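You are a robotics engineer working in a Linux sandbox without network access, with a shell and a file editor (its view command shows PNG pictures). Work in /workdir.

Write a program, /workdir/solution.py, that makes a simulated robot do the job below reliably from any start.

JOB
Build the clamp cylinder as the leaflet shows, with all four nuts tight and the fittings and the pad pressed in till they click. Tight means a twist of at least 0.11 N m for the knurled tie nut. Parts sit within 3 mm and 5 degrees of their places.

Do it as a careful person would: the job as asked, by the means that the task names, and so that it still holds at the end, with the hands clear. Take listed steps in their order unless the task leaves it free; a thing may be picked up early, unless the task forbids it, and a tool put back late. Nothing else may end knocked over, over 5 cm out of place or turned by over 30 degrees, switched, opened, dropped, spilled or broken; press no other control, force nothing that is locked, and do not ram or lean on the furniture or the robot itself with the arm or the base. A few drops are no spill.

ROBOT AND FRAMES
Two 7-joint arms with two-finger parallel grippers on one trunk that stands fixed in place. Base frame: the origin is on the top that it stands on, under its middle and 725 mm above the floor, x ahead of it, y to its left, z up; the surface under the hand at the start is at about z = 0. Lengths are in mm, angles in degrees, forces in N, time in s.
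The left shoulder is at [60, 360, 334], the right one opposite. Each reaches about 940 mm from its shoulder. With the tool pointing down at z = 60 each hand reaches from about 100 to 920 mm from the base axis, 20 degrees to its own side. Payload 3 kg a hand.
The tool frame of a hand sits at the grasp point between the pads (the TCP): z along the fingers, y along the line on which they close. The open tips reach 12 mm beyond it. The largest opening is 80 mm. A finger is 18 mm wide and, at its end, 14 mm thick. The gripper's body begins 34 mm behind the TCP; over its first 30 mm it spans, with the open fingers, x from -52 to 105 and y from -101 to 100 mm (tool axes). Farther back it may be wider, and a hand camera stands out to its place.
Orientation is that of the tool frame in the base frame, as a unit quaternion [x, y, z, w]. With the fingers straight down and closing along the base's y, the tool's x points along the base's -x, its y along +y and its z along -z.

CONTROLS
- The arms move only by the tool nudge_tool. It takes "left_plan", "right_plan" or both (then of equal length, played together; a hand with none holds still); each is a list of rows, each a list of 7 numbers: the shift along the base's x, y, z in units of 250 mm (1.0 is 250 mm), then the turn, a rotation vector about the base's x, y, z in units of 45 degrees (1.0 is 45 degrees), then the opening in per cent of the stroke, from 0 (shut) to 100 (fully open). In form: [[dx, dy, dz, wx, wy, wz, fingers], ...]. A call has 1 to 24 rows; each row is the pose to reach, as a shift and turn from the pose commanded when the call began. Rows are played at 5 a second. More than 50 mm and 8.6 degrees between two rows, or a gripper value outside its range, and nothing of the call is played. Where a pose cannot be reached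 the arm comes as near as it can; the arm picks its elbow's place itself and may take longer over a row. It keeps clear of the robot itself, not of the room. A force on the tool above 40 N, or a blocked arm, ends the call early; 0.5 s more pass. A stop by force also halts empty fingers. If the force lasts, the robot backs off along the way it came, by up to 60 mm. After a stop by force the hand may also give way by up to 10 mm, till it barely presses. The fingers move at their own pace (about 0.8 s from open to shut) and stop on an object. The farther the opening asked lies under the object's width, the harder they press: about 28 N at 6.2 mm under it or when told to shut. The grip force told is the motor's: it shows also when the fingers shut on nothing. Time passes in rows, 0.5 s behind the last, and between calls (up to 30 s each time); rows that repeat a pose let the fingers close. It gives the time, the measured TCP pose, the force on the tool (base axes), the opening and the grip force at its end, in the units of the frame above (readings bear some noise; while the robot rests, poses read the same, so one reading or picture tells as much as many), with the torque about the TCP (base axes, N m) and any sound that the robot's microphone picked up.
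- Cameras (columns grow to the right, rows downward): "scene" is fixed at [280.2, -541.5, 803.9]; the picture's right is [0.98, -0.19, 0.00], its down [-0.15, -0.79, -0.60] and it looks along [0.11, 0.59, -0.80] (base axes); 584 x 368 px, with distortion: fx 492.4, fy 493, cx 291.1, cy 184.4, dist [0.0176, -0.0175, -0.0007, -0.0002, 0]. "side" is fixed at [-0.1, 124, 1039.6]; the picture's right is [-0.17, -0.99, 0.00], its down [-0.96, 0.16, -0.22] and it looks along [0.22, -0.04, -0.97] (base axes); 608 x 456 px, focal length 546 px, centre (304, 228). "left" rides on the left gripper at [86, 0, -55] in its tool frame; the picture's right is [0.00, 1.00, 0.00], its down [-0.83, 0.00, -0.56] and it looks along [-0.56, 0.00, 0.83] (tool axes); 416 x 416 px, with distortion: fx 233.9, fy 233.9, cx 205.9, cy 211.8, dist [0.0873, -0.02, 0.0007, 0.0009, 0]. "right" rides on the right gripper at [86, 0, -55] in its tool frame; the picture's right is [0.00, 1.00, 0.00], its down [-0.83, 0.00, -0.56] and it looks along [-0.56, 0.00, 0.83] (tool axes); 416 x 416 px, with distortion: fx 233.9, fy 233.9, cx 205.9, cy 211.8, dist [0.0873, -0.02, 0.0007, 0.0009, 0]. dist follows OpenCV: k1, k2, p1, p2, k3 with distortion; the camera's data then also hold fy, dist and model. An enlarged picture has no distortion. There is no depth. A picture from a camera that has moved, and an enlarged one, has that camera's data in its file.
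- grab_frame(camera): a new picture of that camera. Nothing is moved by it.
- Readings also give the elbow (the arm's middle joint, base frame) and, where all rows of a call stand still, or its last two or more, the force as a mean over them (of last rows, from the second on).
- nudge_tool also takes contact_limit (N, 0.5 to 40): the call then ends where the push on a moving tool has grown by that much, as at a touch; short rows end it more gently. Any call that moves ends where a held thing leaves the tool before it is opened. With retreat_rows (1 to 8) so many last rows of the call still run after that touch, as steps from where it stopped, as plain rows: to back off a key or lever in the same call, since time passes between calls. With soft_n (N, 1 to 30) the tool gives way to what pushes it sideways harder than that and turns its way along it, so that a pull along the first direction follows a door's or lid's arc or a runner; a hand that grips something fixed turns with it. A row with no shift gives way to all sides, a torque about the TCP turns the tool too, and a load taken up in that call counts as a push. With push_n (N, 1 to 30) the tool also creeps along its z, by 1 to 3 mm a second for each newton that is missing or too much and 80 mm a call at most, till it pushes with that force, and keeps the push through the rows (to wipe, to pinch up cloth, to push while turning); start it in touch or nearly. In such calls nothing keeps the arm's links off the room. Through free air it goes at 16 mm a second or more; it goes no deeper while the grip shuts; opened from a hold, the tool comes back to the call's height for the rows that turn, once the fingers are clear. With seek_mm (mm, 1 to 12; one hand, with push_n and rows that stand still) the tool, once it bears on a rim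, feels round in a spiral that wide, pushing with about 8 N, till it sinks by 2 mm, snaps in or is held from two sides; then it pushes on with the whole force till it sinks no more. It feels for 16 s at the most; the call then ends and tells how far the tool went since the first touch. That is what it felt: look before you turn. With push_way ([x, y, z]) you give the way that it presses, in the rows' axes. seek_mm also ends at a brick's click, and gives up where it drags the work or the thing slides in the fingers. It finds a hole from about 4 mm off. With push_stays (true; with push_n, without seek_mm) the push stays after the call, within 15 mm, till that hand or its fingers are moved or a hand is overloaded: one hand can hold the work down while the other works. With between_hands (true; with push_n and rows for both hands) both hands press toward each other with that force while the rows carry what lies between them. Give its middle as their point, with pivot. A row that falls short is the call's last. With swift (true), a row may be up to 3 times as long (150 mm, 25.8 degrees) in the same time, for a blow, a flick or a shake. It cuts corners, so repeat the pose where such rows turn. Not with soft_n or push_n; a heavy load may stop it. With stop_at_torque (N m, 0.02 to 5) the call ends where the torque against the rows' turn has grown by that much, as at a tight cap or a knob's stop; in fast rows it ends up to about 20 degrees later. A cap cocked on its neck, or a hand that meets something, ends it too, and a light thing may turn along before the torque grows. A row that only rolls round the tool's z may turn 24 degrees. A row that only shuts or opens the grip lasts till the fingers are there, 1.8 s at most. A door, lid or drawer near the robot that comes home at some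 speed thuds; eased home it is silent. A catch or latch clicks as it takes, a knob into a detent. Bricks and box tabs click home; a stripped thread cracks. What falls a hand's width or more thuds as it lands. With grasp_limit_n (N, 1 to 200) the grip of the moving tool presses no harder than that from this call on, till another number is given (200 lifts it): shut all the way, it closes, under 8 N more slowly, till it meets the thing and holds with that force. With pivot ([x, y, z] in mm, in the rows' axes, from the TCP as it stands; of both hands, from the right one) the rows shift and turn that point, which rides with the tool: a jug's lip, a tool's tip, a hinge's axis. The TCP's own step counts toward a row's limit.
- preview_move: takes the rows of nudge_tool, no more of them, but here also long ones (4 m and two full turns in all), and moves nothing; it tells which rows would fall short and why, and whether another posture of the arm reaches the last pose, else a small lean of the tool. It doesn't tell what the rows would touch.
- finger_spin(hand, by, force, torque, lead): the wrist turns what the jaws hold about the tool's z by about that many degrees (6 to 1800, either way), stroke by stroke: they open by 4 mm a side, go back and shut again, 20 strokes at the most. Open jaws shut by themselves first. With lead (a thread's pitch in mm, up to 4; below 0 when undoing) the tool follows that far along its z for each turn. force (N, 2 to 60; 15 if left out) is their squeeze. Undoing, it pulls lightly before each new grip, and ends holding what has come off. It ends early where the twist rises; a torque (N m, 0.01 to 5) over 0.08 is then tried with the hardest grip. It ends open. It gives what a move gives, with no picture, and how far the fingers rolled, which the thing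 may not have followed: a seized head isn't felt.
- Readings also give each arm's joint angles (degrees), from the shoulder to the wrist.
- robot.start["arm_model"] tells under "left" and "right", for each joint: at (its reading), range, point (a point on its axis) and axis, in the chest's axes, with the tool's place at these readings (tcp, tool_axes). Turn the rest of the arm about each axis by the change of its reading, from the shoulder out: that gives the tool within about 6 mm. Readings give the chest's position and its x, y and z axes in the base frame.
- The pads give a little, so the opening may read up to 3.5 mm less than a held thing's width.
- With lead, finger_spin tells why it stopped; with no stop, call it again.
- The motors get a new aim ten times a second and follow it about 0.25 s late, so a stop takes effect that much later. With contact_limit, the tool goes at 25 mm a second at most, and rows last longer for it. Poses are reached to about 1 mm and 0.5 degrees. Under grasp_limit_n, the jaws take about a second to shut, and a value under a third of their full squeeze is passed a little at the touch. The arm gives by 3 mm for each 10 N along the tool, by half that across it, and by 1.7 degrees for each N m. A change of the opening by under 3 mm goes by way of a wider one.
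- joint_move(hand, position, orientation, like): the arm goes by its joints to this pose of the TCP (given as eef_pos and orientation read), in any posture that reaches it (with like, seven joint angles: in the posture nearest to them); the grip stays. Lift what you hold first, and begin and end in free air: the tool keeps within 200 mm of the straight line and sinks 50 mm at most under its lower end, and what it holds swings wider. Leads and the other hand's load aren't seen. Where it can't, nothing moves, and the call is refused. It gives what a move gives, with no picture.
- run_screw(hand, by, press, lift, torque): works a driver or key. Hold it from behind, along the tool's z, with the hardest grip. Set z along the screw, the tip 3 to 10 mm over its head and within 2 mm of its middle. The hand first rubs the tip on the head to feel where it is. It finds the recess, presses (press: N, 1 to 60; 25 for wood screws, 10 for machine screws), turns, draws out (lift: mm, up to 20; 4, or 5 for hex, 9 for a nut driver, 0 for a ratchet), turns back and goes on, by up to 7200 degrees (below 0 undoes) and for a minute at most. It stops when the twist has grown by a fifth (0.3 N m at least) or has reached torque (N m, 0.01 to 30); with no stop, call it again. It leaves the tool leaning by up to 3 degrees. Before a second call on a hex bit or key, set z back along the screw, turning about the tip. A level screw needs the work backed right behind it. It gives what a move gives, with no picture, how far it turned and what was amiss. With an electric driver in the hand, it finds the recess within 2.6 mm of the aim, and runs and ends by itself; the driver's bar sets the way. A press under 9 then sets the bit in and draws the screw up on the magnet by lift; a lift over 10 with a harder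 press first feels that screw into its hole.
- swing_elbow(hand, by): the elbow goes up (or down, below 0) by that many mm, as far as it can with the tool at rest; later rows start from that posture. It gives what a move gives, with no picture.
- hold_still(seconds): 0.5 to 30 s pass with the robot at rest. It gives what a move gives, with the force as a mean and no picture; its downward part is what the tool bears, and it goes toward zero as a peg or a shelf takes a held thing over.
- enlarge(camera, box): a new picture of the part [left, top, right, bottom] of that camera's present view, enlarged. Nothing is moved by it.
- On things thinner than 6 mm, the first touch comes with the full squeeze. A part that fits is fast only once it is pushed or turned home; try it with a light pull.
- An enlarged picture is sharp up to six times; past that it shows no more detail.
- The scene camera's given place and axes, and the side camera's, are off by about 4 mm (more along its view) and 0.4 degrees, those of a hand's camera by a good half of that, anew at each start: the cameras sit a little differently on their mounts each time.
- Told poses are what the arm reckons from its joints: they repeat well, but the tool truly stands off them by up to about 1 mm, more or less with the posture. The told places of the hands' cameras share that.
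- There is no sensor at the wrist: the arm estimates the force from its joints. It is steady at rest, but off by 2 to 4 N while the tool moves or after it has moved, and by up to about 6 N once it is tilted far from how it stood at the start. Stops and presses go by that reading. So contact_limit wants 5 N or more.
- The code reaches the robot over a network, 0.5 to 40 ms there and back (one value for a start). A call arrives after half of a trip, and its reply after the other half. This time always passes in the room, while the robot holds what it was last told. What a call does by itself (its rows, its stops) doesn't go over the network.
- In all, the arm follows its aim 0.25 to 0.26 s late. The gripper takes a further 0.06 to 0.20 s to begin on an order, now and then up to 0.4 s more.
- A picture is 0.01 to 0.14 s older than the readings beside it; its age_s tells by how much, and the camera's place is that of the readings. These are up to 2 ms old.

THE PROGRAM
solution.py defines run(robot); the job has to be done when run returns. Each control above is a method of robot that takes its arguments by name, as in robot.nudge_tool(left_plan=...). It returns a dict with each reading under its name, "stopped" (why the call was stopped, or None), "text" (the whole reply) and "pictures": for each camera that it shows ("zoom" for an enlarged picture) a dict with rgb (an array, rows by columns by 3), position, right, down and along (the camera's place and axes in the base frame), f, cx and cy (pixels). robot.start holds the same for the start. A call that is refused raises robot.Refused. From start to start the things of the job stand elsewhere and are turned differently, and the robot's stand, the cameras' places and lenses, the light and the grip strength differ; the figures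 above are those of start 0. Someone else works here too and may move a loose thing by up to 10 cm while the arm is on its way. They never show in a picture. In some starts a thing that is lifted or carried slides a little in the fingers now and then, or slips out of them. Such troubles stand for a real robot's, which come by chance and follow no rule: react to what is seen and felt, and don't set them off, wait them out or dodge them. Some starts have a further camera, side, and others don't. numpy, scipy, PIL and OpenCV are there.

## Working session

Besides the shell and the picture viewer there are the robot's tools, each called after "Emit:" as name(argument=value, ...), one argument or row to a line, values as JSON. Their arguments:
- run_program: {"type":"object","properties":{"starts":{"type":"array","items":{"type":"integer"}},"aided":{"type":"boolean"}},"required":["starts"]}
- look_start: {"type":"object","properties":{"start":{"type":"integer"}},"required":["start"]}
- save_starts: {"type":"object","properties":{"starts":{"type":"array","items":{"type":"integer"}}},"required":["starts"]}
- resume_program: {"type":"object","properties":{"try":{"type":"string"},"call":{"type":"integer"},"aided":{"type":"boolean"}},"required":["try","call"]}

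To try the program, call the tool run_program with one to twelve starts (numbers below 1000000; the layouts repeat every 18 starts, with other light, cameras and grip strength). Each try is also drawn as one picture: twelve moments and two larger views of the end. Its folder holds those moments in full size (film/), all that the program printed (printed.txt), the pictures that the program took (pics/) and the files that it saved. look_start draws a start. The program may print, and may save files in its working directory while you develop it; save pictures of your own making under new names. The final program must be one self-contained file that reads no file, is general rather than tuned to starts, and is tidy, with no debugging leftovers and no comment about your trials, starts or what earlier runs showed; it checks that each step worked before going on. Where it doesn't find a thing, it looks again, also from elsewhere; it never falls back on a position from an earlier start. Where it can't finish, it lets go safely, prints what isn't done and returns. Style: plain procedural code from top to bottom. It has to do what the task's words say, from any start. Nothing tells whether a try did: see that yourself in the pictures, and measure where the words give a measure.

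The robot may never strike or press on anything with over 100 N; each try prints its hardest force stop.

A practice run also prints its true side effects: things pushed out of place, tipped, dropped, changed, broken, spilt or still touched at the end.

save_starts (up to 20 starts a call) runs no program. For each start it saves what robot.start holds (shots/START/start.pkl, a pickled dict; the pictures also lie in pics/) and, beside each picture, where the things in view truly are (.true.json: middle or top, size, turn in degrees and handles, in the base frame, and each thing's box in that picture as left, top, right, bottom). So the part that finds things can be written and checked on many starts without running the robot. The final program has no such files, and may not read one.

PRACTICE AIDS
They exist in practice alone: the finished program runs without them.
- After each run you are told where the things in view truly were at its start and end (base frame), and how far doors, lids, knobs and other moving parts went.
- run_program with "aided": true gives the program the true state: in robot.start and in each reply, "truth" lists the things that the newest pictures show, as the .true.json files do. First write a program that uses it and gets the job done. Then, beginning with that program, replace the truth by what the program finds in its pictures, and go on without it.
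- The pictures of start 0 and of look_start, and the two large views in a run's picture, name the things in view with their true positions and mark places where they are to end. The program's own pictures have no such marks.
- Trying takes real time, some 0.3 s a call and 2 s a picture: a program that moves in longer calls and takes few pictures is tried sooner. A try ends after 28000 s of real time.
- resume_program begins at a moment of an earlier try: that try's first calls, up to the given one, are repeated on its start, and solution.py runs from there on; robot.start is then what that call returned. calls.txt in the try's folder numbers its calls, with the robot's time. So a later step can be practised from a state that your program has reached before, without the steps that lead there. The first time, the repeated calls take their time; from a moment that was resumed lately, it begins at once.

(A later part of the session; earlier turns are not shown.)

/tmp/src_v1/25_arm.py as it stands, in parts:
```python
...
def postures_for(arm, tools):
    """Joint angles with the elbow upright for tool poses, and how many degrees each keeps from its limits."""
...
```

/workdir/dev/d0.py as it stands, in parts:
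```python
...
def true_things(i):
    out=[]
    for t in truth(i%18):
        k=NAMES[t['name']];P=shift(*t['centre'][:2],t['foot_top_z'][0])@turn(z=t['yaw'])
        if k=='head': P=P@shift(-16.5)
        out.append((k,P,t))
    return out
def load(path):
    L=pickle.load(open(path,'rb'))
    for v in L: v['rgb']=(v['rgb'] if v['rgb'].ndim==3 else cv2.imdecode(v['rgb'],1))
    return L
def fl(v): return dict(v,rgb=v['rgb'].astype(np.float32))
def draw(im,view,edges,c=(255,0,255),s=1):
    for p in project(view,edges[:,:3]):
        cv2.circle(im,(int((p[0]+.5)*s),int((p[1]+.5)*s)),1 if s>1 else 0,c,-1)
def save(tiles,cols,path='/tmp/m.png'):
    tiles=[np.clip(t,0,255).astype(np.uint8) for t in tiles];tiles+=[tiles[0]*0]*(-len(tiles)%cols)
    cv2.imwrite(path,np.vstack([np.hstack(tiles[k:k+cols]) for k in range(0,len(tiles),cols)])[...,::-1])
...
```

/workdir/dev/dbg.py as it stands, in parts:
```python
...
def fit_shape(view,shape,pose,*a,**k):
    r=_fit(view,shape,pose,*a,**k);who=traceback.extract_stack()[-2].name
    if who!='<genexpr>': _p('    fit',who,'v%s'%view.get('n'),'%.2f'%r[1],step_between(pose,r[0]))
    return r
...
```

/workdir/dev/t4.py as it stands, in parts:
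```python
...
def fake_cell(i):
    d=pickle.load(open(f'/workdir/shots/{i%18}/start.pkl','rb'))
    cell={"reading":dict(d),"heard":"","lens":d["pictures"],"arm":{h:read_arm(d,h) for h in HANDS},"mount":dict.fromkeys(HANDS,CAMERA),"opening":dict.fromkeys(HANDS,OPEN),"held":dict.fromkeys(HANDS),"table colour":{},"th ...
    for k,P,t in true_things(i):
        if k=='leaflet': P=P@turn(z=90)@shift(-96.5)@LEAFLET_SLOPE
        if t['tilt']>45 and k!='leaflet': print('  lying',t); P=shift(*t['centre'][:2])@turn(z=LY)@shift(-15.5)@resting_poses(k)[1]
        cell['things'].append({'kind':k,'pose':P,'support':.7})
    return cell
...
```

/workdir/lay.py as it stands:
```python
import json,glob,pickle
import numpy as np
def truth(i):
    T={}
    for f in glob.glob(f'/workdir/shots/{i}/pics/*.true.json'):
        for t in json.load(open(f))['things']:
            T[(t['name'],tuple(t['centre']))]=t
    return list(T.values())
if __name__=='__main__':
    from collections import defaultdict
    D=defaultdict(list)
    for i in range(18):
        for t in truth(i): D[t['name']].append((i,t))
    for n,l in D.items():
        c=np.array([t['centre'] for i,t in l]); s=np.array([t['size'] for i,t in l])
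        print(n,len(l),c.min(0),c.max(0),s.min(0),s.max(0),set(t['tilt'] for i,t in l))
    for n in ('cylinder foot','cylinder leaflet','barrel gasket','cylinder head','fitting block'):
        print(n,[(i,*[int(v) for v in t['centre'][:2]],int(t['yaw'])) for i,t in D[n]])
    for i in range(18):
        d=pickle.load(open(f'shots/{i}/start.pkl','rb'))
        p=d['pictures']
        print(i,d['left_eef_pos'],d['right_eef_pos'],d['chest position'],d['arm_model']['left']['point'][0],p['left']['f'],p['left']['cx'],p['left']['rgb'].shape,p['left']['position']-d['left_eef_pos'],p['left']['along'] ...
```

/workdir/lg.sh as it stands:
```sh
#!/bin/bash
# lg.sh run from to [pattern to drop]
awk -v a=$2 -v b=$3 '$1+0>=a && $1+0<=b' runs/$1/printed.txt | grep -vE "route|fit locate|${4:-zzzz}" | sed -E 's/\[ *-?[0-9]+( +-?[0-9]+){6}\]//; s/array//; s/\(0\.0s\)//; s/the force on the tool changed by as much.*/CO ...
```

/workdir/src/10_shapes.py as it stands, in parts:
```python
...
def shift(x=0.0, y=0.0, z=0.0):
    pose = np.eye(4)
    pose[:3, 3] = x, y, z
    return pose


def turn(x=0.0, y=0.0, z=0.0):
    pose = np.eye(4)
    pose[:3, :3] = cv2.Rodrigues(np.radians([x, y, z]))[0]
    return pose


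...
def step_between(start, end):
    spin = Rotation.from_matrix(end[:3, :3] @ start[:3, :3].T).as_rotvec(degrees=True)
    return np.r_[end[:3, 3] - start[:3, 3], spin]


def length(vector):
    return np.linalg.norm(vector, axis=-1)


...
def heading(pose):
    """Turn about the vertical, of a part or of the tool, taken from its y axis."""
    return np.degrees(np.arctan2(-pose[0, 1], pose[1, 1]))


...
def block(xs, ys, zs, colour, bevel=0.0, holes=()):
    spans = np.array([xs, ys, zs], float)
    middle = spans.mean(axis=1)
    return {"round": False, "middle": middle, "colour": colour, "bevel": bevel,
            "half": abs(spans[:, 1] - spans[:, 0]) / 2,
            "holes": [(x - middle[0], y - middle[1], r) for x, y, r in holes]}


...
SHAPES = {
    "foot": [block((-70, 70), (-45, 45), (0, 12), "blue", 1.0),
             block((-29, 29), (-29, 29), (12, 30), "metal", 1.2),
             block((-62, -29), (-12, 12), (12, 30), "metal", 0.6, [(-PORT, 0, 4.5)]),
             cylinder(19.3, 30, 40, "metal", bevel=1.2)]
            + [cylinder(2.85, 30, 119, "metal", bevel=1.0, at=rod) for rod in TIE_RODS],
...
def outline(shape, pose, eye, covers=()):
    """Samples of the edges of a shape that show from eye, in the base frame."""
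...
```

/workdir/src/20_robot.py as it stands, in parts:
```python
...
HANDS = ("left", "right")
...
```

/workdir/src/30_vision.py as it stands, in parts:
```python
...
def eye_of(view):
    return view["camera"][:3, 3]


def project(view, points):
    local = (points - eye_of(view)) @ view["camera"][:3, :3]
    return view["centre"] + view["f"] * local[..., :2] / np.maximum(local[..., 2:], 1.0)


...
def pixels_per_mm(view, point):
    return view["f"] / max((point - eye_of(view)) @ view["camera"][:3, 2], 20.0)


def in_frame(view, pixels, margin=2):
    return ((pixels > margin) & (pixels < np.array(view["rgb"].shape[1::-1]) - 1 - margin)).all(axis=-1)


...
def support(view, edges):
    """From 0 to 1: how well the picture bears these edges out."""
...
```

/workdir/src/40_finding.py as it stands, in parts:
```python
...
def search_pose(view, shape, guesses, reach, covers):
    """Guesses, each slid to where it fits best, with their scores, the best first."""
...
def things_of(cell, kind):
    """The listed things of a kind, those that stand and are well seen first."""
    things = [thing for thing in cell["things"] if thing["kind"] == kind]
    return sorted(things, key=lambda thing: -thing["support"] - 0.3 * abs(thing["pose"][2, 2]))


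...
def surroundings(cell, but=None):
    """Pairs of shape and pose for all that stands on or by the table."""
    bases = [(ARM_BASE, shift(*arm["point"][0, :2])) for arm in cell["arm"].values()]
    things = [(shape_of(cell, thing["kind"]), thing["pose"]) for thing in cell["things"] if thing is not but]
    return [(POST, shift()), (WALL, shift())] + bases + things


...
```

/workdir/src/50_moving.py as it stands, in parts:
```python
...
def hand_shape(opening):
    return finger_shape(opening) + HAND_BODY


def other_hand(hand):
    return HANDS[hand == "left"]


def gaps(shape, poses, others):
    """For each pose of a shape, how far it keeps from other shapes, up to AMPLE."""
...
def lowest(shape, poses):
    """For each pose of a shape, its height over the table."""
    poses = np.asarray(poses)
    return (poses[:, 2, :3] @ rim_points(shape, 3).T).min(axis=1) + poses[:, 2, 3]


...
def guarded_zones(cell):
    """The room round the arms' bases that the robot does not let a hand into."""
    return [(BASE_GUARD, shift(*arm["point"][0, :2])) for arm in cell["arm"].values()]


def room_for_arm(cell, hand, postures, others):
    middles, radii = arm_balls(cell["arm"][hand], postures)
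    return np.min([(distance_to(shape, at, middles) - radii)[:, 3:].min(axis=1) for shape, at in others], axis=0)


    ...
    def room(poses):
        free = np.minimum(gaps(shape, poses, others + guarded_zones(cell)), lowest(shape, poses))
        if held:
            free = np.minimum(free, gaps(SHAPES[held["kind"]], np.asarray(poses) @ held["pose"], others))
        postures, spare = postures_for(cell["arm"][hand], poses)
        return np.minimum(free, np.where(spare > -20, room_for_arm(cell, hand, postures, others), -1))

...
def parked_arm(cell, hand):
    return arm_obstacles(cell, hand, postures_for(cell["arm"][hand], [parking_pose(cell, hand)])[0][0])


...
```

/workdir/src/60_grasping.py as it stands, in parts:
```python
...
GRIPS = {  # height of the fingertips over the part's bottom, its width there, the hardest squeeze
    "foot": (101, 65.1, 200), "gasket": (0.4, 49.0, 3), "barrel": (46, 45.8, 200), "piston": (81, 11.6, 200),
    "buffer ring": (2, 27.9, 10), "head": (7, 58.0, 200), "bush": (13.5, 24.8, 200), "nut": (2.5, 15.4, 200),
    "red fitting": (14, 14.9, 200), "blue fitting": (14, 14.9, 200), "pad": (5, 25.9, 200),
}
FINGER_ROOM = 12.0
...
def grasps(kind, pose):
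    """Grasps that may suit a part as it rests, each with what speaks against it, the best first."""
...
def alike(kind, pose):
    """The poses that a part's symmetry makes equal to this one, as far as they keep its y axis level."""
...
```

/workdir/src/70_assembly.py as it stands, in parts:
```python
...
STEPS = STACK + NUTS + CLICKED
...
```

View /tmp/m.png

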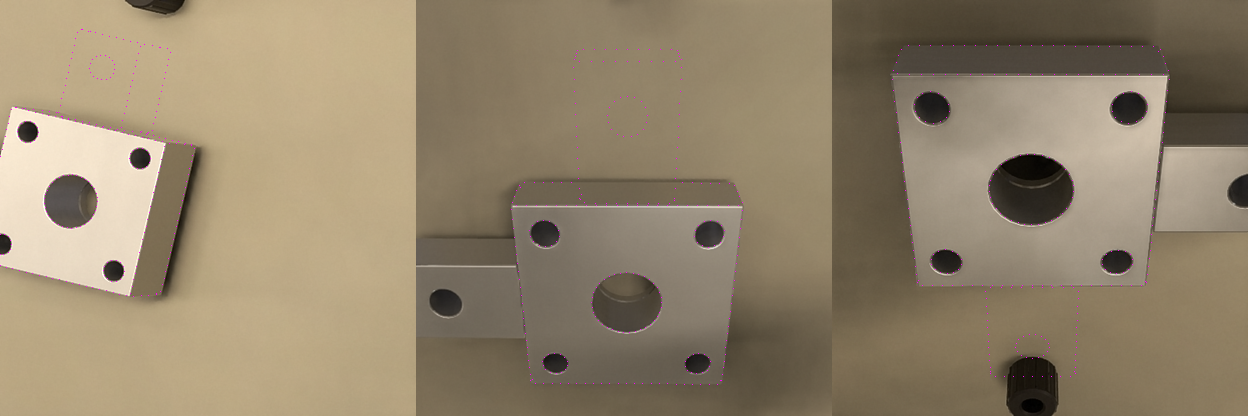

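```bash
cd /workdir && cat > /tmp/a.py <<'E'
exec(open('/workdir/dev/d0.py').read())
REST=[block((-32,32),(-32,32),(0,3),'metal'),block((18.5,26),(-13,13),(3,12),'metal'),block((-26,-18.5),(-13,13),(3,12),'metal')]
tiles=[]
print([(i,x[2]) for i in range(18) for x in true_things(i) if x[0]=='gasket rest'][:2])
for i in (9,8,5,14):
    L=load('runs/025_start%d/log.pkl'%i)
    k,P,t=[x for x in true_things(i) if x[0]=='gasket'][0];print(t)
    P=shift(*P[:2,3])
    vs=[v for v in L if in_frame(v,project(v,P[:3,3]),100) and pixels_per_mm(v,P[:3,3])>2.5]
    print([(v['n'],v['by'][-3:]) for v in vs][:4])
    for v in [vs[0]]+[v for v in vs if 'pick_up' in v['by'] and 'scan' not in v['by']][:1]:
        im=v['rgb'].copy();v=fl(v);cov=v['hand']+[(SHAPES['gasket'],shift(*P[:2,3],12))]
        g=search_pose(v,REST,[P@turn(z=a) for a in range(0,180,5)],4,cov);print([(round(heading(p)),round(s,2)) for p,s in g[:5]])
        p,s=fit_shape(v,REST,g[0][0],2,covers=cov);print(s,step_between(P,p), fit_shape(v,REST,p@turn(z=90),2,covers=cov)[1])
        draw(im,v,outline(REST,p,eye_of(v)));tiles.append(cv2.resize(im,(416,416)))
save(tiles,4)
E
python3 /tmp/a.py
```

```text
[(12, {'name': 'gasket rest', 'centre': [363.0, 211.0, 6.0], 'size': [60.0, 60.0, 12.0], 'yaw': -107.0, 'tilt': 0, 'foot_top_z': [0.0, 12.0]}), (17, {'name': 'gasket rest', 'centre': [360.0, 484.0, 6.0], 'size': [60.0, 60.0, 12.0], 'yaw': -55.0, 'tilt': 0, 'foot_top_z': [0.0, 12.0], 'box': [234, 95, 293, 158]})]
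{'name': 'barrel gasket', 'centre': [252.0, 222.0, 14.0], 'size': [49.0, 49.0, 4.0], 'yaw': -87.0, 'tilt': 0, 'foot_top_z': [12.0, 16.0]}
[(6, ['search', 'scan', 'look_at']), (34, ['pick_up', 'look_at_part', 'look_at']), (35, ['pick_up', 'look_at_part', 'look_at']), (36, ['check_grip', 'look_at_part', 'look_at'])]
[(95, np.float32(0.35)), (5, np.float32(0.34)), (0, np.float32(0.31)), (90, np.float32(0.31)), (10, np.float32(0.28))]
0.36336456568895187 [-3.91 -3.54  0.    0.    0.   93.84] 0.34650272518009334
[(5, np.float32(0.27)), (95, np.float32(0.24)), (0, np.float32(0.22)), (90, np.float32(0.18)), (175, np.float32(0.17))]
0.2455738311118268 [2.1  2.49 0.   0.   0.   4.45] 0.20520420817585736
{'name': 'barrel gasket', 'centre': [212.0, 46.0, 14.0], 'size': [49.0, 49.0, 4.0], 'yaw': -81.0, 'tilt': 0, 'foot_top_z': [12.0, 16.0]}
[(6, ['search', 'scan', 'look_at']), (28, ['pick_up', 'look_at_part', 'look_at']), (29, ['pick_up', 'look_at_part', 'look_at']), (30, ['check_grip', 'look_at_part', 'look_at'])]
[(10, np.float32(0.47)), (100, np.float32(0.41)), (5, np.float32(0.39)), (15, np.float32(0.39)), (95, np.float32(0.36))]
0.4667039475999437 [-0.14 -3.85  0.    0.    0.    9.21] 0.41530146965613735
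[(10, np.float32(0.32)), (100, np.float32(0.31)), (15, np.float32(0.22)), (5, np.float32(0.2)), (95, np.float32(0.19))]
0.3211731606341423 [ 2.14 -2.05  0.    0.    0.    9.03] 0.3048710561502835
{'name': 'barrel gasket', 'centre': [314.0, 160.0, 14.0], 'size': [49.0, 49.0, 4.0], 'yaw': -62.0, 'tilt': 0, 'foot_top_z': [12.0, 16.0]}
[(6, ['search', 'scan', 'look_at']), (29, ['pick_up', 'look_at_part', 'look_at']), (30, ['pick_up', 'look_at_part', 'look_at']), (31, ['check_grip', 'look_at_part', 'look_at'])]
[(120, np.float32(0.34)), (30, np.float32(0.33)), (25, np.float32(0.31)), (115, np.float32(0.31)), (35, np.float32(0.26))]
0.36261331087375787 [ -0.6   -2.28   0.     0.     0.   118.75] 0.35388784408569335
[(30, np.float32(0.3)), (25, np.float32(0.3)), (120, np.float32(0.26)), (115, np.float32(0.25)), (35, np.float32(0.19))]
0.39951931618895203 [ 3.45 -0.46  0.    0.    0.   27.7 ] 0.3676801463264731
{'name': 'barrel gasket', 'centre': [303.0, 394.0, 14.0], 'size': [49.0, 49.0, 4.0], 'yaw': -121.0, 'tilt': 0, 'foot_top_z': [12.0, 16.0], 'box': [81, -3, 124, 37]}
[(7, ['search', 'scan', 'look_at']), (33, ['pick_up', 'look_at_part', 'look_at']), (34, ['pick_up', 'look_at_part', 'look_at']), (35, ['check_grip', 'look_at_part', 'look_at'])]
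[(60, np.float32(0.39)), (150, np.float32(0.38)), (145, np.float32(0.25)), (155, np.float32(0.25)), (55, np.float32(0.24))]
0.3558191406778443 [ 0.42  2.4   0.    0.    0.   59.43] 0.34764008813974806
[(150, np.float32(0.31)), (60, np.float32(0.3)), (145, np.float32(0.21)), (55, np.float32(0.2)), (155, np.float32(0.2))]
0.30125280655107123 [ -2.7   -1.88   0.     0.     0.   149.47] 0.26647246604742003
```

View /tmp/m.png

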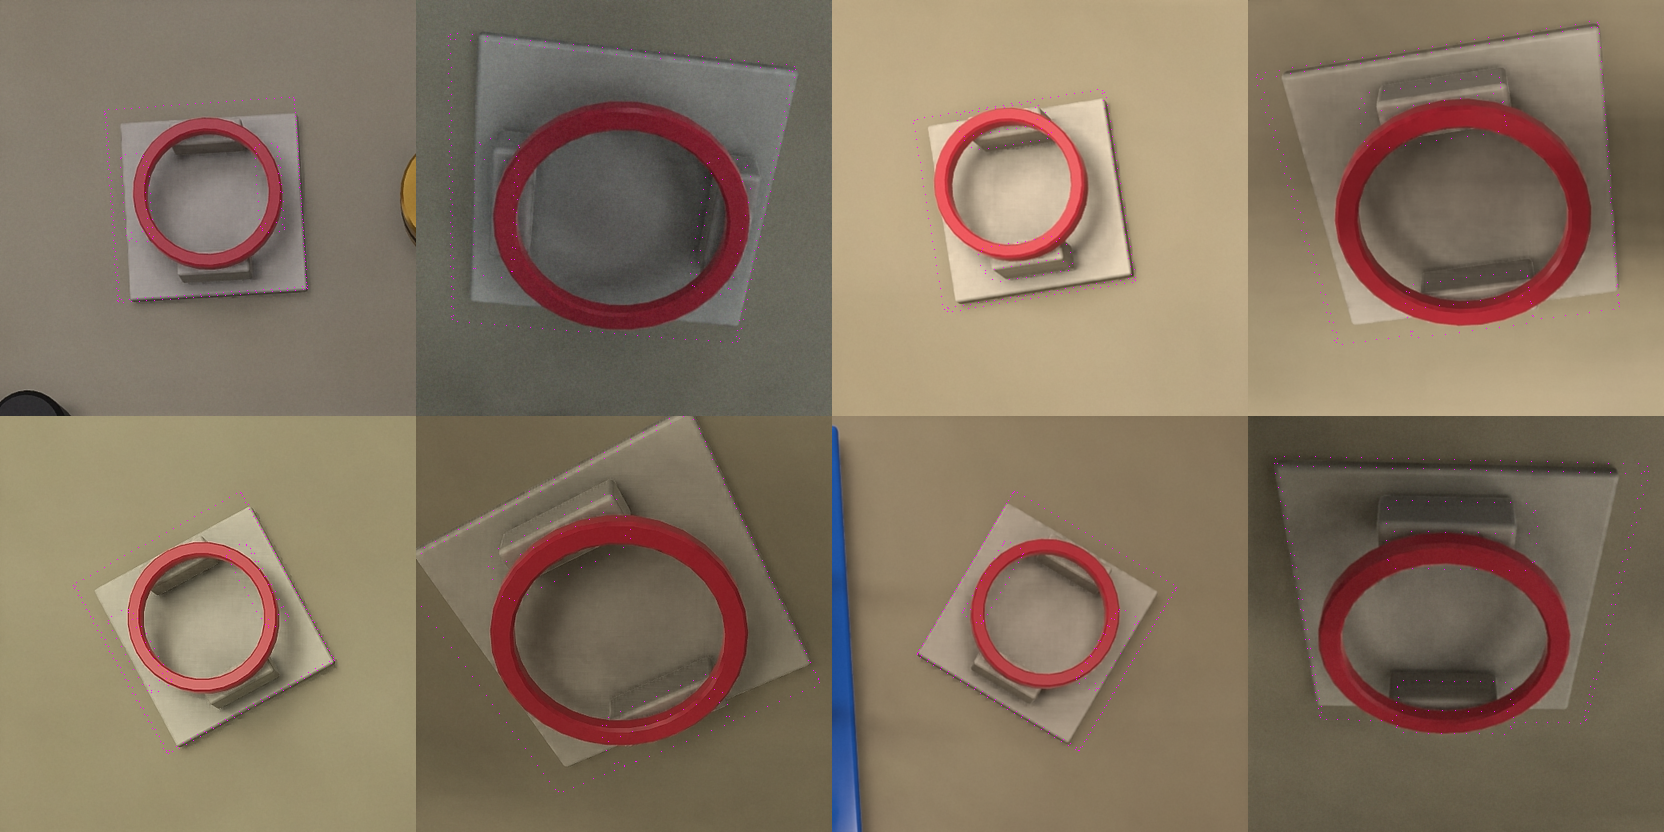

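```bash
cd /workdir && cat > /tmp/a.py <<'E'
exec(open('/workdir/dev/d0.py').read())
def REST(t,a,b,c,bev): return [block((-30,30),(-30,30),(0,t),'metal',0.3)]+[block((s*a,s*b),(-c,c),(t,12),'metal',bev) for s in(-1,1)]
D=[]
for i in (9,8,5,14):
    L=load('runs/025_start%d/log.pkl'%i)
    k,P,t=[x for x in true_things(i) if x[0]=='gasket'][0]
    P=shift(*P[:2,3])@turn(z=t['yaw']+90)
    vs=[v for v in L if in_frame(v,project(v,P[:3,3]),100) and pixels_per_mm(v,P[:3,3])>2.5]
    for v in [vs[0]]+[v for v in vs if 'pick_up' in v['by'] and 'scan' not in v['by']][:1]:
        v=fl(v);G=fit_shape(v,SHAPES['gasket'],shift(*P[:2,3],12),5)[0]
        D.append((v,shift(*G[:2,3])@turn(z=heading(P)),v['hand']+[(SHAPES['gasket'],G)]))
def sc(x): return np.mean([fit_shape(v,REST(*x),P,0,covers=c)[1] for v,P,c in D])
x=np.array([2,18.5,26,12,0.8]);best=sc(x)
for st in (1,.5):
  for j in range(5):
    for d in(st,-st):
        while 1:
            y=x.copy();y[j]+=d*(1 if j<4 else .4);s=sc(y)
            if s>best+1e-3 and y[j]>=0: x,best=y,s
            else: break
  print(x,best)
tiles=[]
for v,P,c in D:
    p,s=fit_shape(v,REST(*x),P,0,covers=c);print(round(s,2),round(fit_shape(v,REST(*x),p@turn(z=90),0,covers=c)[1],2),step_between(P,p))
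    im=v['rgb'].copy();draw(im,v,outline(REST(*x),p,eye_of(v),c));tiles.append(cv2.resize(im,(416,416)))
save(tiles,4)
E
python3 /tmp/a.py
```

```text
[ 1.  18.5 26.  12.   0.8] 0.6373894256144418
[ 1.  19.  25.  12.   0.8] 0.6424117849037854
0.7 0.69 [-0.55 -0.34  0.    0.    0.    0.22]
0.61 0.57 [-0.32  0.87  0.    0.    0.    0.23]
0.72 0.72 [-0.62 -0.9   0.    0.    0.    0.12]
0.61 0.61 [ 0.73 -0.06  0.    0.    0.    0.07]
0.71 0.69 [-0.38 -0.5   0.    0.    0.   -0.05]
0.59 0.55 [ 0.73 -0.07  0.    0.    0.   -0.31]
0.7 0.7 [-0.59  0.25  0.    0.    0.    0.41]
0.5 0.44 [ 0.03 -0.16  0.    0.    0.    0.44]
```

```bash
cd /workdir && cat > /tmp/a.py <<'E'
exec(open('/workdir/dev/d0.py').read())
def REST(t,a,b,c,bev): return [block((-30,30),(-30,30),(0,t),'metal',0.3)]+[block((s*a,s*b),(-c,c),(t,12),'metal',bev) for s in(-1,1)]
D=[];seen=set()
for f in sorted(glob.glob('runs/*/log.pkl'))[::-1]:
    i=int(f.split('start')[1].split('/')[0])
    if i in seen: continue
    try:
        L=load(f)
        k,P,t=[x for x in true_things(i) if x[0]=='gasket'][0]
        P=shift(*P[:2,3])@turn(z=t['yaw']+90)
        vs=[v for v in L if in_frame(v,project(v,P[:3,3]),100) and pixels_per_mm(v,P[:3,3])>2.5]
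        for v in [vs[0]]+[v for v in vs if 'pick_up' in v['by'] and 'scan' not in v['by']][:1]:
            v=fl(v);G,s=fit_shape(v,SHAPES['gasket'],shift(*P[:2,3],12),5)
            if s>.5: D.append((v,shift(*G[:2,3])@turn(z=heading(P)),v['hand']+[(SHAPES['gasket'],G)]));seen.add(i)
    except Exception as e: pass
pickle.dump(D,open('/tmp/rest.pkl','wb'));print(len(D),seen)
def two(x):
    R=REST(*x);return np.array([[support(v,outline(R[1:],P@turn(z=a),eye_of(v),c+[(R,P@turn(z=a))])) for a in (0,90)] for v,P,c in D])
def sc(x): return two(x)[:,0].mean()
x=np.array([2,19,26,12,0.8]);best=sc(x)
for st in (1,.5):
  for j in range(5):
    for d in(st,-st):
        while 1:
            y=x.copy();y[j]+=d*(1 if j<4 else .4);s=sc(y)
            if s>best+1e-3 and y[j]>=0: x,best=y,s
            else: break
  print(x,best)
print(two(x).T)
E
python3 /tmp/a.py
```

```text
12 {5, 7, 8, 9, 13, 14}
[ 2.  20.  26.  12.   0.8] 0.3850830681451574
[ 2.5 20.  26.  12.   0.8] 0.38799906406724416
[[0.51 0.23 0.52 0.37 0.43 0.24 0.5  0.35 0.42 0.27 0.44 0.36]
 [0.23 0.13 0.29 0.16 0.29 0.19 0.27 0.11 0.22 0.17 0.28 0.18]]
```

```bash
cd /workdir && cat > /tmp/a.py <<'E'
exec(open('/workdir/dev/d0.py').read())
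print([(i,x[2]) for i in range(18) for x in true_things(i) if x[2]['tilt']>5 and x[0]!='leaflet'])
print([x[2] for x in true_things(9) if 'fitting' in x[0]])
L=load('runs/025_start9/log.pkl')
P=np.array([420,-142,7.6])
vs=[v for v in L if in_frame(v,project(v,P),100) and pixels_per_mm(v,P)>1.5]
print([(v['n'],round(pixels_per_mm(v,P),1)) for v in vs][:20])
print([(t['kind'],t['pose'][:3,3],heading(t['pose'])) for t in vs[3]['things'] if 'fitting' in t['kind']])
save([cv2.resize(v['rgb'],(416,416)) for v in vs[:3]],3)
E
python3 /tmp/a.py
```

```text
[(9, {'name': 'red air fitting', 'centre': [405.0, -135.0, 8.0], 'size': [15.0, 15.0, 31.0], 'yaw': -126.0, 'tilt': 90, 'foot_top_z': [-2.0, 17.0]})]
[{'name': 'red air fitting', 'centre': [405.0, -135.0, 8.0], 'size': [15.0, 15.0, 31.0], 'yaw': -126.0, 'tilt': 90, 'foot_top_z': [-2.0, 17.0]}, {'name': 'blue air fitting', 'centre': [422.0, 60.0, 16.0], 'size': [15.0, 15.0, 31.0], 'yaw': 29.0, 'tilt': 0, 'foot_top_z': [0.0, 31.0]}, {'name': 'fitting block', 'centre': [443.0, -129.0, 10.0], 'size': [140.0, 44.0, 20.0], 'yaw': -91.0, 'tilt': 0, 'foot_top_z': [0.0, 20.0]}]
[(21, np.float64(2.0)), (22, np.float64(3.0)), (25, np.float64(2.6)), (27, np.float64(3.0)), (31, np.float64(3.7)), (184, np.float64(1.8)), (214, np.float64(2.9)), (215, np.float64(2.9)), (217, np.float64(3.7)), (223, np.float64(3.0)), (224, np.float64(3.0)), (226, np.float64(3.7)), (232, np.float64(3.0)), (233, np.float64(2.9)), (235, np.float64(3.7)), (239, np.float64(3.0)), (240, np.float64(2.9)), (242, np.float64(3.7)), (250, np.float64(3.0)), (251, np.float64(2.9))]
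[('blue fitting', array([420.86,  60.48,   0.  ]), np.float64(-0.1142290511212343)), ('fitting block', array([ 445.28, -128.15,    0.  ]), np.float64(88.64829512735999))]
```

View /tmp/m.png

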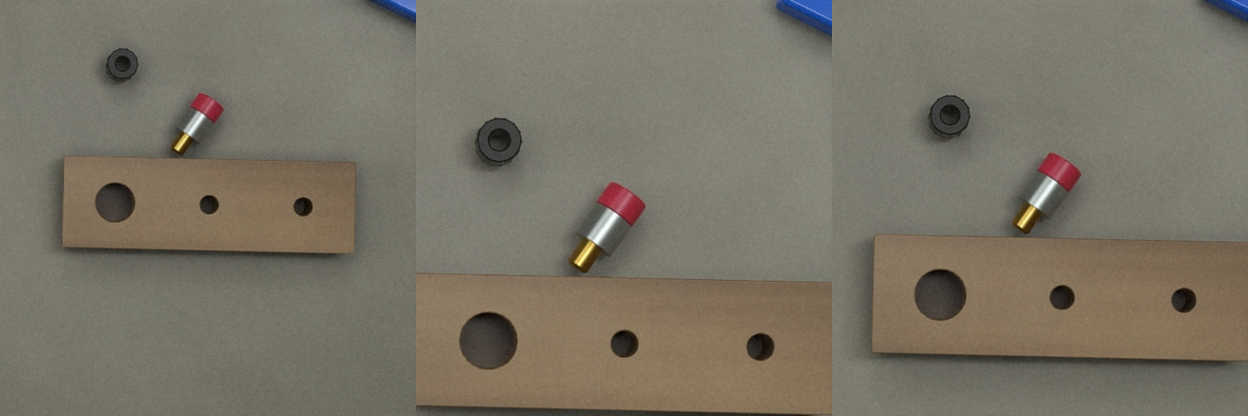

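```bash
cd /workdir && cat > /tmp/a.py <<'E'
exec(open('/workdir/dev/t4.py').read().split("if __name__")[0])
for i in range(18):
    c=fake_cell(i);o=[]
    for h in HANDS:
        b=c['arm'][h]['point'][0,:2]
        for t in c['things']:
            d=t['pose'][:2,3]-b
            if length(d)<190 and t['kind'] in GRIPS: o.append('%s:%s r%.0f in%.0f %s'%(h[0],t['kind'],length(d),-np.sign(b[1])*np.degrees(np.arctan2(d[1],d[0])),t['pose'][:2,3].round()))
    print(i,c['arm']['left']['point'][0,:2].round(),c['arm']['right']['point'][0,:2].round(),o)
print(c['arm']['left']['range'].T)
E
python3 /tmp/a.py; grep -l "left the tool" runs/*/printed.txt; grep -h "left the tool" runs/*/printed.txt | cut -c1-200; ./lg.sh 025_start5 125 175 | head -30;./lg.sh 025_start14 130 175 | head -20
```

```text
0 [ 60. 360.] [  60. -360.] ['l:gasket r174 in31 [209. 270.]', 'l:barrel r178 in-5 [237. 374.]']
1 [ 60. 360.] [  60. -360.] []
2 [ 60. 360.] [  60. -360.] ['l:buffer ring r139 in78 [ 88. 224.]']
3 [ 60. 360.] [  60. -360.] ['l:piston r177 in55 [161. 214.]', 'l:pad r137 in-12 [194. 388.]']
4 [ 60. 360.] [  60. -360.] ['l:buffer ring r126 in72 [ 99. 240.]']
5 [ 60. 360.] [  60. -360.] []
6 [ 60. 360.] [  60. -360.] ['r:head r163 in71 [ 112. -206.]']
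7 [ 60. 360.] [  60. -360.] ['r:bush r178 in54 [ 165. -216.]']
8 [ 60. 360.] [  60. -360.] []
  lying {'name': 'red air fitting', 'centre': [405.0, -135.0, 8.0], 'size': [15.0, 15.0, 31.0], 'yaw': -126.0, 'tilt': 90, 'foot_top_z': [-2.0, 17.0]}
9 [ 60. 360.] [  60. -360.] ['r:nut r170 in17 [ 222. -310.]']
10 [ 60. 360.] [  60. -360.] []
11 [ 60. 360.] [  60. -360.] []
12 [ 60. 360.] [  60. -360.] ['l:buffer ring r172 in46 [179. 236.]']
13 [ 60. 360.] [  60. -360.] []
14 [ 60. 360.] [  60. -360.] ['l:buffer ring r116 in23 [167. 315.]', 'l:red fitting r166 in75 [102. 199.]', 'l:blue fitting r169 in48 [173. 234.]']
15 [ 60. 360.] [  60. -360.] []
16 [ 60. 360.] [  60. -360.] ['l:gasket r166 in27 [208. 285.]']
17 [ 60. 360.] [  60. -360.] ['l:buffer ring r157 in-91 [ 58. 517.]', 'l:nut r162 in65 [129. 214.]']
[[-164.  -99. -164.    6. -164.  -33. -209.]
 [ 164.   99.  164.  174.  164.  179.  119.]]
runs/006_start15/printed.txt
runs/019_start8/printed.txt
STOP stopped in row 1 (left hand): the held thing left the tool; the commanded pose is now the measured one
 187.3    #151 l nudge 12  [433.6, 227.4, 216.3] F [-0.8, -0.2, 0.3] w 0.0 34.5 [ 42 -16 -24 154 -10  41 107] thud row 12 (left hand): the held thing left the tool; the commanded pose is now the measu
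 126.6 #112 r nudge 1 [308.4, -35.5, 157.9] F [0.1, -0.2, 1.4] w 27.4 9.0 
 126.6 line_up [308.4 -35.5 55.1] h-40 l0 (14.8s)
 130.6 #113 r nudge 17 {'cl': 6} [307.7, -35.8, 107.3] F [-0.8, 0.1, 0.6] w 27.4 9.0 
 130.6 lower want 39.0 got 38.7 off [-0.8 -0.3] (8.1s)
 131.6 #114 r nudge 1 [307.7, -35.8, 107.3] F [-1.1, -0.2, 0.8] w 39.4 0.0 
 133.1 #115 r nudge 5 [307.6, -36.9, 169.5] F [-0.9, -0.7, 0.2] w 39.4 0.0 
 133.1 fit_in_views ('[307.3 -36.1 -0.7] h-130 l0', ([ 0., -0., 0., 0., 0., -0.])) 
 133.1 fit is_seated v63 0.41 [1. 0.1 0. 0. 0. 0. ]
 133.1 is_seated True (2.8s)
 133.1 add_part ========== head call 117 real 246
 133.1 plan_transfer ('left', 37, 'tilt 42', '[ 70.9 -136.9 -0. ] h153 l0') (3.5s)
 142.1 #118 r nudge 20 [249.9, -629.8, 400.0] F [-0.1, 0.8, -0.8] w 39.4 0.1 
 145.4 #119 r joint 0 [249.1, -630.8, 400.0] F [-0.7, 0.2, 0.4] w 39.4 0.0 
 150.9 #120 l nudge 24 [297.0, -58.2, 175.9] F [1.6, 0.0, 0.1] w 70.0 0.0 
 153.0 #121 l nudge 7 [74.6, -138.1, 100.0] F [1.0, 1.6, 2.3] w 70.0 0.0 
 153.0 REFUSED joint_move the robot refused joint_move: it found no way there; nothing moved
 154.4 #123 l swing 0 [74.5, -138.2, 100.2] F [0.6, -0.6, 1.9] w 70.0 0.0 
 154.4 recognise v65 ['nut', 'pad'] -> ('nut', 0.59, '[ 46.7 -111.5 7.6] h63 l90') (1.0s)
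 154.4 fit pick_up v66 0.85 [ 3.2 -2.2 0. 0. 0. 0.1]
 154.4 fit_in_views ('[ 74.1 -139.1 -0. ] h153 l0', ([ 0., -0., 0., 0., 0., -0.])) 
 156.7 #127 l nudge 3 [75.2, -138.8, 82.9] F [0.5, 1.0, 2.3] w 70.0 0.1 
 156.7 !! Setback in pick_up: the fingers do not get to the part
 157.8 #128 l nudge 3 [74.9, -138.2, 128.0] F [-0.5, 0.7, 1.8] w 70.0 0.0 
 157.8 add_part ========== head call 128 real 278
 157.8 plan_transfer ('left', 87, 'tilt 42', '[ 74.1 -139.1 -0. ] h153 l0') (3.4s)
 161.9 #129 l nudge 1 [76.9, -141.7, 100.8] F [0.5, -0.4, 2.4] w 70.0 0.1 
 161.9 REFUSED joint_move the robot refused joint_move: it found no way there; nothing moved
 162.9 #131 l swing 0 [77.4, -141.5, 100.7] F [-0.3, 0.8, 2.4] w 70.0 0.1 
 162.9 fit pick_up v68 0.85 [0.4 0.2 0. 0. 0. 0.1]
 162.9 fit_in_views ('[ 74.5 -138.9 -0. ] h153 l0', ([-0., -0., 0., 0., 0., -0.])) 
 134.1 #96 r joint 0 [318.9, 170.0, 172.7] F [0.5, 0.0, 0.0] w 23.8 0.0 
 134.1 fit pick_up v51 0.59 [-1.3 0.6 0. 0. 0. 0. ]
 134.1 fit_in_views ('[318.3 171.5 0. ] h70 l0', ([0.4, 1.1, 0. , 0. , 0. , 0. ])) 
 135.4 #99 r nudge 3 [318.5, 171.4, 119.4] F [0.3, -1.1, -0.3] w 23.8 0.0 
 135.4 fit pick_up v52 0.54 [-0.6 -1.4 0. 0. 0. 0. ]
 135.4 fit_in_views ('[318.3 171.4 0. ] h70 l0', ([ 0.6, 1.3, 0. , 0. , 0. , -0. ])) 
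 137.3 #101 r nudge 6 {'cl': 8} [318.4, 171.6, 93.1] F [-0.2, -0.4, -0.1] w 23.8 0.0 
 138.6 #102 r nudge 2 [318.5, 171.5, 93.2] F [-0.4, -0.2, 0.2] w 11.5 32.4 
 138.6 forget piston 
 138.6 fit check_grip v53 0.49 [ 0.3 -0.1 0.7 -0. 0.2 -0. ]
 139.8 #104 r nudge 3 [317.7, 171.2, 122.9] F [-0.5, -1.3, -3.4] w 11.5 31.6 
 142.2 #105 r nudge 8 [379.6, 279.7, 261.7] F [-0.4, -0.5, -4.2] w 11.5 32.0 
 142.2 fit check_grip v54 0.57 [ 0.1 -0.1 -0.2 -0. 0.1 -0. ]
 142.2 fit_in_views ('[379.3 280.8 -0.6] h3 l0', ([-0. , 0.2, -0.1, 0. , 0. , 0.1])) 
 143.5 #108 r nudge 3 [380.1, 281.4, 219.7] F [0.3, -1.0, -1.6] w 11.5 31.9 
 143.5 fit_in_views ('[379.3 280.5 -0.8] h3 l0', ([0. , 0.4, 0.1, 0. , 0. , 0.1])) (0.1s)
 143.5 fit_in_views ('[379.3 280.3 33.2] h3 l0', ([-0. , -0.2, 0. , 0. , 0. , 0. ])) 
 144.5 #110 r nudge 1 [379.0, 280.5, 216.7] F [1.0, 0.7, -1.8] w 11.5 32.1 
 144.5 line_up [379.3 280.3 39.2] h93 l0 (11.8s)
 149.8 #111 r nudge 24 {'cl': 6} [379.0, 280.6, 146.5] F [1.0, 0.1, -1.8] w 11.5 31.9 
```

```bash
cd /workdir && cat > dev/t6.py <<'E'
exec(open('/workdir/dev/t4.py').read().split("if __name__")[0])
i,kind=int(sys.argv[1]),sys.argv[2]
cell=fake_cell(i)
done=[s['kind'] for s in STEPS[:[s['kind'] for s in STEPS].index(kind)]]
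cell['things']=[t for t in cell['things'] if t['kind'] not in done]
th=things_of(cell,kind)[0];others=surroundings(cell,th);shape=hand_shape(GRIPS[kind][1]+FINGER_ROOM)
print([(t['kind'],t['pose'][:2,3].round()) for t in cell['things'] if length(t['pose'][:2,3]-th['pose'][:2,3])<200])
rows=[]
for hold,c in grasps(kind,th['pose']):
    T=np.array([p@hold for p in alike(kind,th['pose'])])
    free=gaps(shape,T,others);low=lowest(shape,T);lee=gaps(shape,T,guarded_zones(cell))
    for h in HANDS:
        q,sp=postures_for(cell['arm'][h],T);room=room_for_arm(cell,h,q,others);pk=parked_arm(cell,other_hand(h));r2=np.minimum(room_for_arm(cell,h,q,pk),gaps(shape,T,pk))
        for k in range(len(T)):
            if free[k]>0 and low[k]>0 and sp[k]>-5 and room[k]>-25 and r2[k]>-25: rows.append((-lee[k],'%s site %s tilt %3.0f yaw %4.0f free %2.0f lee %2.0f spare %2.0f room %3.0f parked %3.0f %s'%(h[0],hold[:2,3].round(),np.degrees(np.arcsin(T[k][2,0])),heading(T[k]),free[k],lee[k],sp[k],room[k],r2[k],q[k].astype(int))))
print(len(rows));print('\n'.join(r[1] for r in sorted(rows)[:int(sys.argv[3])]))
E
python3 dev/t6.py 5 head 40; python3 dev/t6.py 14 "buffer ring" 14; grep "#12[17] " runs/025_start5/printed.txt; awk '/== buffer/{f=1} f{print; n++} n>14{exit}' runs/025_start14/printed.txt | cut -c1-150
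```

```text
[('head', array([  74., -138.])), ('nut', array([ 228., -187.])), ('nut', array([162., -68.])), ('blue fitting', array([ 241., -153.]))]
61
l site [-14.   0.] tilt  24 yaw  153 free  2 lee 30 spare 42 room -14 parked  30 [ 86  29   0 131 -73  21 -50]
l site [-14.  -0.] tilt -21 yaw  -27 free  5 lee 30 spare -5 room -16 parked  30 [ 85  29   0 131 -68  19 123]
r site [  0. -23.] tilt  -0 yaw   63 free  7 lee 30 spare -4 room  21 parked  30 [ 84  14   0 178   0 -12  21]
r site [ -0. -23.] tilt  -0 yaw -117 free  7 lee 30 spare -4 room  21 parked  30 [  84   14    0  178    0  -12 -158]
r site [ 1. -0.] tilt -12 yaw  -27 free  4 lee 30 spare  4 room  11 parked  30 [  75   11    0  169  -84   11 -173]
r site [-0. 22.] tilt -12 yaw -117 free 25 lee 30 spare -0 room  47 parked  30 [ 102   10    0  174   61    8 -201]
r site [-14.   0.] tilt  24 yaw  153 free  2 lee 30 spare  4 room  12 parked  30 [ 83  10   0 169 -69  23   0]
r site [-14.  -0.] tilt -21 yaw  -27 free  5 lee 30 spare  4 room  10 parked  30 [  80   10    0  170  -73   20 -178]
r site [1. 0.] tilt  12 yaw  153 free  4 lee 30 spare  4 room  11 parked  30 [ 75  11   0 169 -84  11   6]
r site [15.  0.] tilt  12 yaw  -27 free 18 lee 30 spare  9 room  -9 parked  30 [ 99  13   0 165 121  11   5]
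r site [15.  0.] tilt -12 yaw  153 free 18 lee 30 spare  9 room  -9 parked  30 [  99   13    0  165  121   11 -174]
r site [-15.   0.] tilt  12 yaw  153 free 20 lee 29 spare  4 room  10 parked  30 [ 71  11   0 169 -89  11   7]
r site [-15.  -0.] tilt -12 yaw  -27 free 20 lee 29 spare  4 room  10 parked  30 [  71   11    0  169  -89   11 -172]
r site [14.  0.] tilt -21 yaw  153 free 25 lee 23 spare  6 room  29 parked  30 [  91   11    0  168  117   20 -178]
r site [-1.  0.] tilt  12 yaw  -27 free 30 lee 22 spare  8 room   8 parked  30 [ 96  12   0 166 120  11   2]
r site [-1.  0.] tilt -12 yaw  153 free 30 lee 22 spare  8 room   8 parked  30 [  96   12    0  166  120   11 -177]
r site [14.  0.] tilt  24 yaw  -27 free 27 lee 21 spare  5 room  42 parked  30 [ 88  10   0 168 115  23   0]
r site [-0. 22.] tilt  12 yaw   63 free 30 lee 20 spare -0 room  47 parked  30 [102  10   0 174  61   8 -21]
r site [14.  0.] tilt -28 yaw  153 free 30 lee 19 spare  5 room  59 parked  30 [  84   10    0  169  112   28 -180]
r site [-2.  0.] tilt -21 yaw  153 free 28 lee 17 spare  5 room  46 parked  30 [  87   10    0  168  114   20 -179]
l site [13.  0.] tilt  33 yaw  -27 free 28 lee 17 spare 53 room -16 parked  30 [ 82  33   0 120  35  50  26]
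r site [13.  0.] tilt  33 yaw  -27 free 28 lee 17 spare  4 room  74 parked  30 [ 79  11   0 169 108  33  -2]
l site [10.  0.] tilt -30 yaw  153 free 29 lee 17 spare 52 room -22 parked  30 [  83   32    0  122   33   48 -151]
r site [10.  0.] tilt -30 yaw  153 free 29 lee 17 spare  4 room  71 parked  30 [  82   10    0  170  109   30 -180]
r site [-17.   0.] tilt  12 yaw  -27 free 26 lee 17 spare  7 room  27 parked  30 [ 92  12   0 167 118  11   0]
r site [-17.   0.] tilt -12 yaw  153 free 26 lee 17 spare  7 room  26 parked  30 [  92   12    0  167  118   11 -179]
r site [-2.  0.] tilt  24 yaw  -27 free 27 lee 16 spare  4 room  59 parked  30 [ 84  10   0 169 112  24   0]
l site [-2.  0.] tilt -28 yaw  153 free 26 lee 15 spare 52 room -19 parked  30 [  82   33    0  121   32   46 -151]
r site [-2.  0.] tilt -28 yaw  153 free 26 lee 15 spare  4 room  73 parked  30 [  80   10    0  170  109   28 -181]
l site [13.  0.] tilt  42 yaw  -27 free 22 lee 14 spare 58 room  10 parked  18 [ 79  37   0 115  37  61  24]
r site [13.  0.] tilt  42 yaw  -27 free 22 lee 14 spare  4 room  78 parked  30 [ 70  13   0 169 101  42  -5]
r site [-18.   0.] tilt -21 yaw  153 free 22 lee 14 spare  4 room  64 parked  30 [  84   10    0  169  111   21 -180]
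l site [-3.  0.] tilt  33 yaw  -27 free 23 lee 14 spare 55 room  -5 parked  30 [ 81  34   0 119  33  52  26]
r site [-3.  0.] tilt  33 yaw  -27 free 23 lee 14 spare  3 room  73 parked  30 [ 75  11   0 170 105  33  -2]
l site [-6.  0.] tilt -30 yaw  153 free 23 lee 14 spare 54 room -11 parked  30 [  81   33    0  120   32   49 -151]
r site [-6.  0.] tilt -30 yaw  153 free 23 lee 14 spare  3 room  70 parked  30 [  77    9    0  170  106   30 -181]
l site [12.  0.] tilt  48 yaw  -27 free 18 lee 13 spare 59 room  28 parked   7 [ 78  40   0 112  38  67  22]
r site [12.  0.] tilt  48 yaw  -27 free 18 lee 13 spare  5 room  84 parked  30 [ 64  16   0 168  96  48  -7]
l site [-18.   0.] tilt  24 yaw  -27 free 22 lee 13 spare 52 room -19 parked  30 [ 82  33   0 122  29  42  30]
r site [-18.   0.] tilt  24 yaw  -27 free 22 lee 13 spare  4 room  72 parked  30 [ 80  10   0 170 109  24  -1]
[('foot', array([312., 285.])), ('buffer ring', array([167., 315.])), ('red fitting', array([102., 199.])), ('blue fitting', array([173., 234.]))]
10
r site [-2.  0.] tilt -28 yaw  117 free  1 lee -2 spare 50 room  -6 parked -22 [ 82  47   0 101  64  16 -94]
r site [-2.  0.] tilt -21 yaw  127 free  7 lee -7 spare 52 room  -1 parked -15 [ 80  47   0 100  42  22 -84]
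r site [-2.  0.] tilt -21 yaw  137 free  4 lee -8 spare 51 room  -2 parked -21 [ 79  47   0  98  40  27 -92]
r site [-1.  0.] tilt -12 yaw  157 free  3 lee -15 spare 50 room  -6 parked -18 [ 79  49   0  93  20  35 -93]
l site [-1.  0.] tilt -12 yaw  127 free  3 lee -16 spare -3 room -20 parked  30 [   0   14    0  176 -111   10 -121]
r site [-1.  0.] tilt -12 yaw  127 free  3 lee -16 spare 51 room   8 parked -12 [ 80  47   0  98  19  26 -63]
l site [-1.  0.] tilt -12 yaw -173 free  1 lee -16 spare -3 room  44 parked  30 [ 45  14   0 176 110  10 121]
r site [-1.  0.] tilt -12 yaw -173 free  1 lee -16 spare 47 room -18 parked -25 [  78   51    0   87   16   45 -119]
r site [-1.  0.] tilt -12 yaw  137 free  2 lee -16 spare 51 room   3 parked  -9 [ 80  48   0  97  20  29 -74]
r site [-1.  0.] tilt -12 yaw  147 free  2 lee -17 spare 50 room  -2 parked -14 [ 79  48   0  95  20  32 -84]
 153.0    #121 l nudge 7  [74.6, -138.1, 100.0] F [1.0, 1.6, 2.3] w 70.0 0.0 [ 31  40  48 119   3  59  49]  
 156.7    #127 l nudge 3  [75.2, -138.8, 82.9] F [0.5, 1.0, 2.3] w 70.0 0.1 [ 52  33  26 117  20  61  37]  
 154.7 add_part ========== buffer ring call 117 real 267
 154.7   plan_transfer ('right', 83, 'tilt 52', '[169.1 314.3   0. ] h-0 l0') (0.7s)
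 154.7   route 24 (0.6s)
 161.7    #118 r nudge 24  [178.5, 309.4, 97.3] F [0.4, 1.0, -1.6] w 39.5 0.1 [60 59 12 66 32 85 48]  
 161.7     fit pick_up v60 0.84 [-2.1  0.6  0.   0.   0.   0. ]
 161.7   fit_in_views ('[167.  314.9   0. ] h10 l0', array([-0.,  0.,  0.,  0.,  0., -0.])) (0.0s)
 162.6    #121 r nudge 4  [178.9, 309.2, 97.0] F [0.5, 3.1, -2.7] w 39.5 0.1 [60 59 12 66 32 85 48]  row 1 (right hand): the arm was blocked (arm near
 162.6 !! Setback in pick_up: the fingers do not get to the part
 163.7    #122 r nudge 3  [178.7, 309.2, 141.9] F [1.3, 2.6, -2.8] w 39.5 0.1 [60 54 12 68 32 87 50]  
 163.7 add_part ========== buffer ring call 122 real 280
 163.7   plan_transfer ('right', 96, 'tilt 52', '[167.  314.9   0. ] h10 l0') (0.8s)
 163.7   route 10 (0.1s)
 166.9    #123 r nudge 10  [172.7, 308.5, 107.5] F [3.5, 1.6, 0.2] w 39.5 0.0 [ 56  38  20 106  73  34  51]  
 166.9    REFUSED joint_move the robot refused joint_move: it found no way there; nothing moved
 168.0    #125 r swing 0  [172.4, 308.6, 107.6] F [3.7, 0.3, -1.3] w 39.5 0.0 [ 66  37   8 106  80  40  50]  
```

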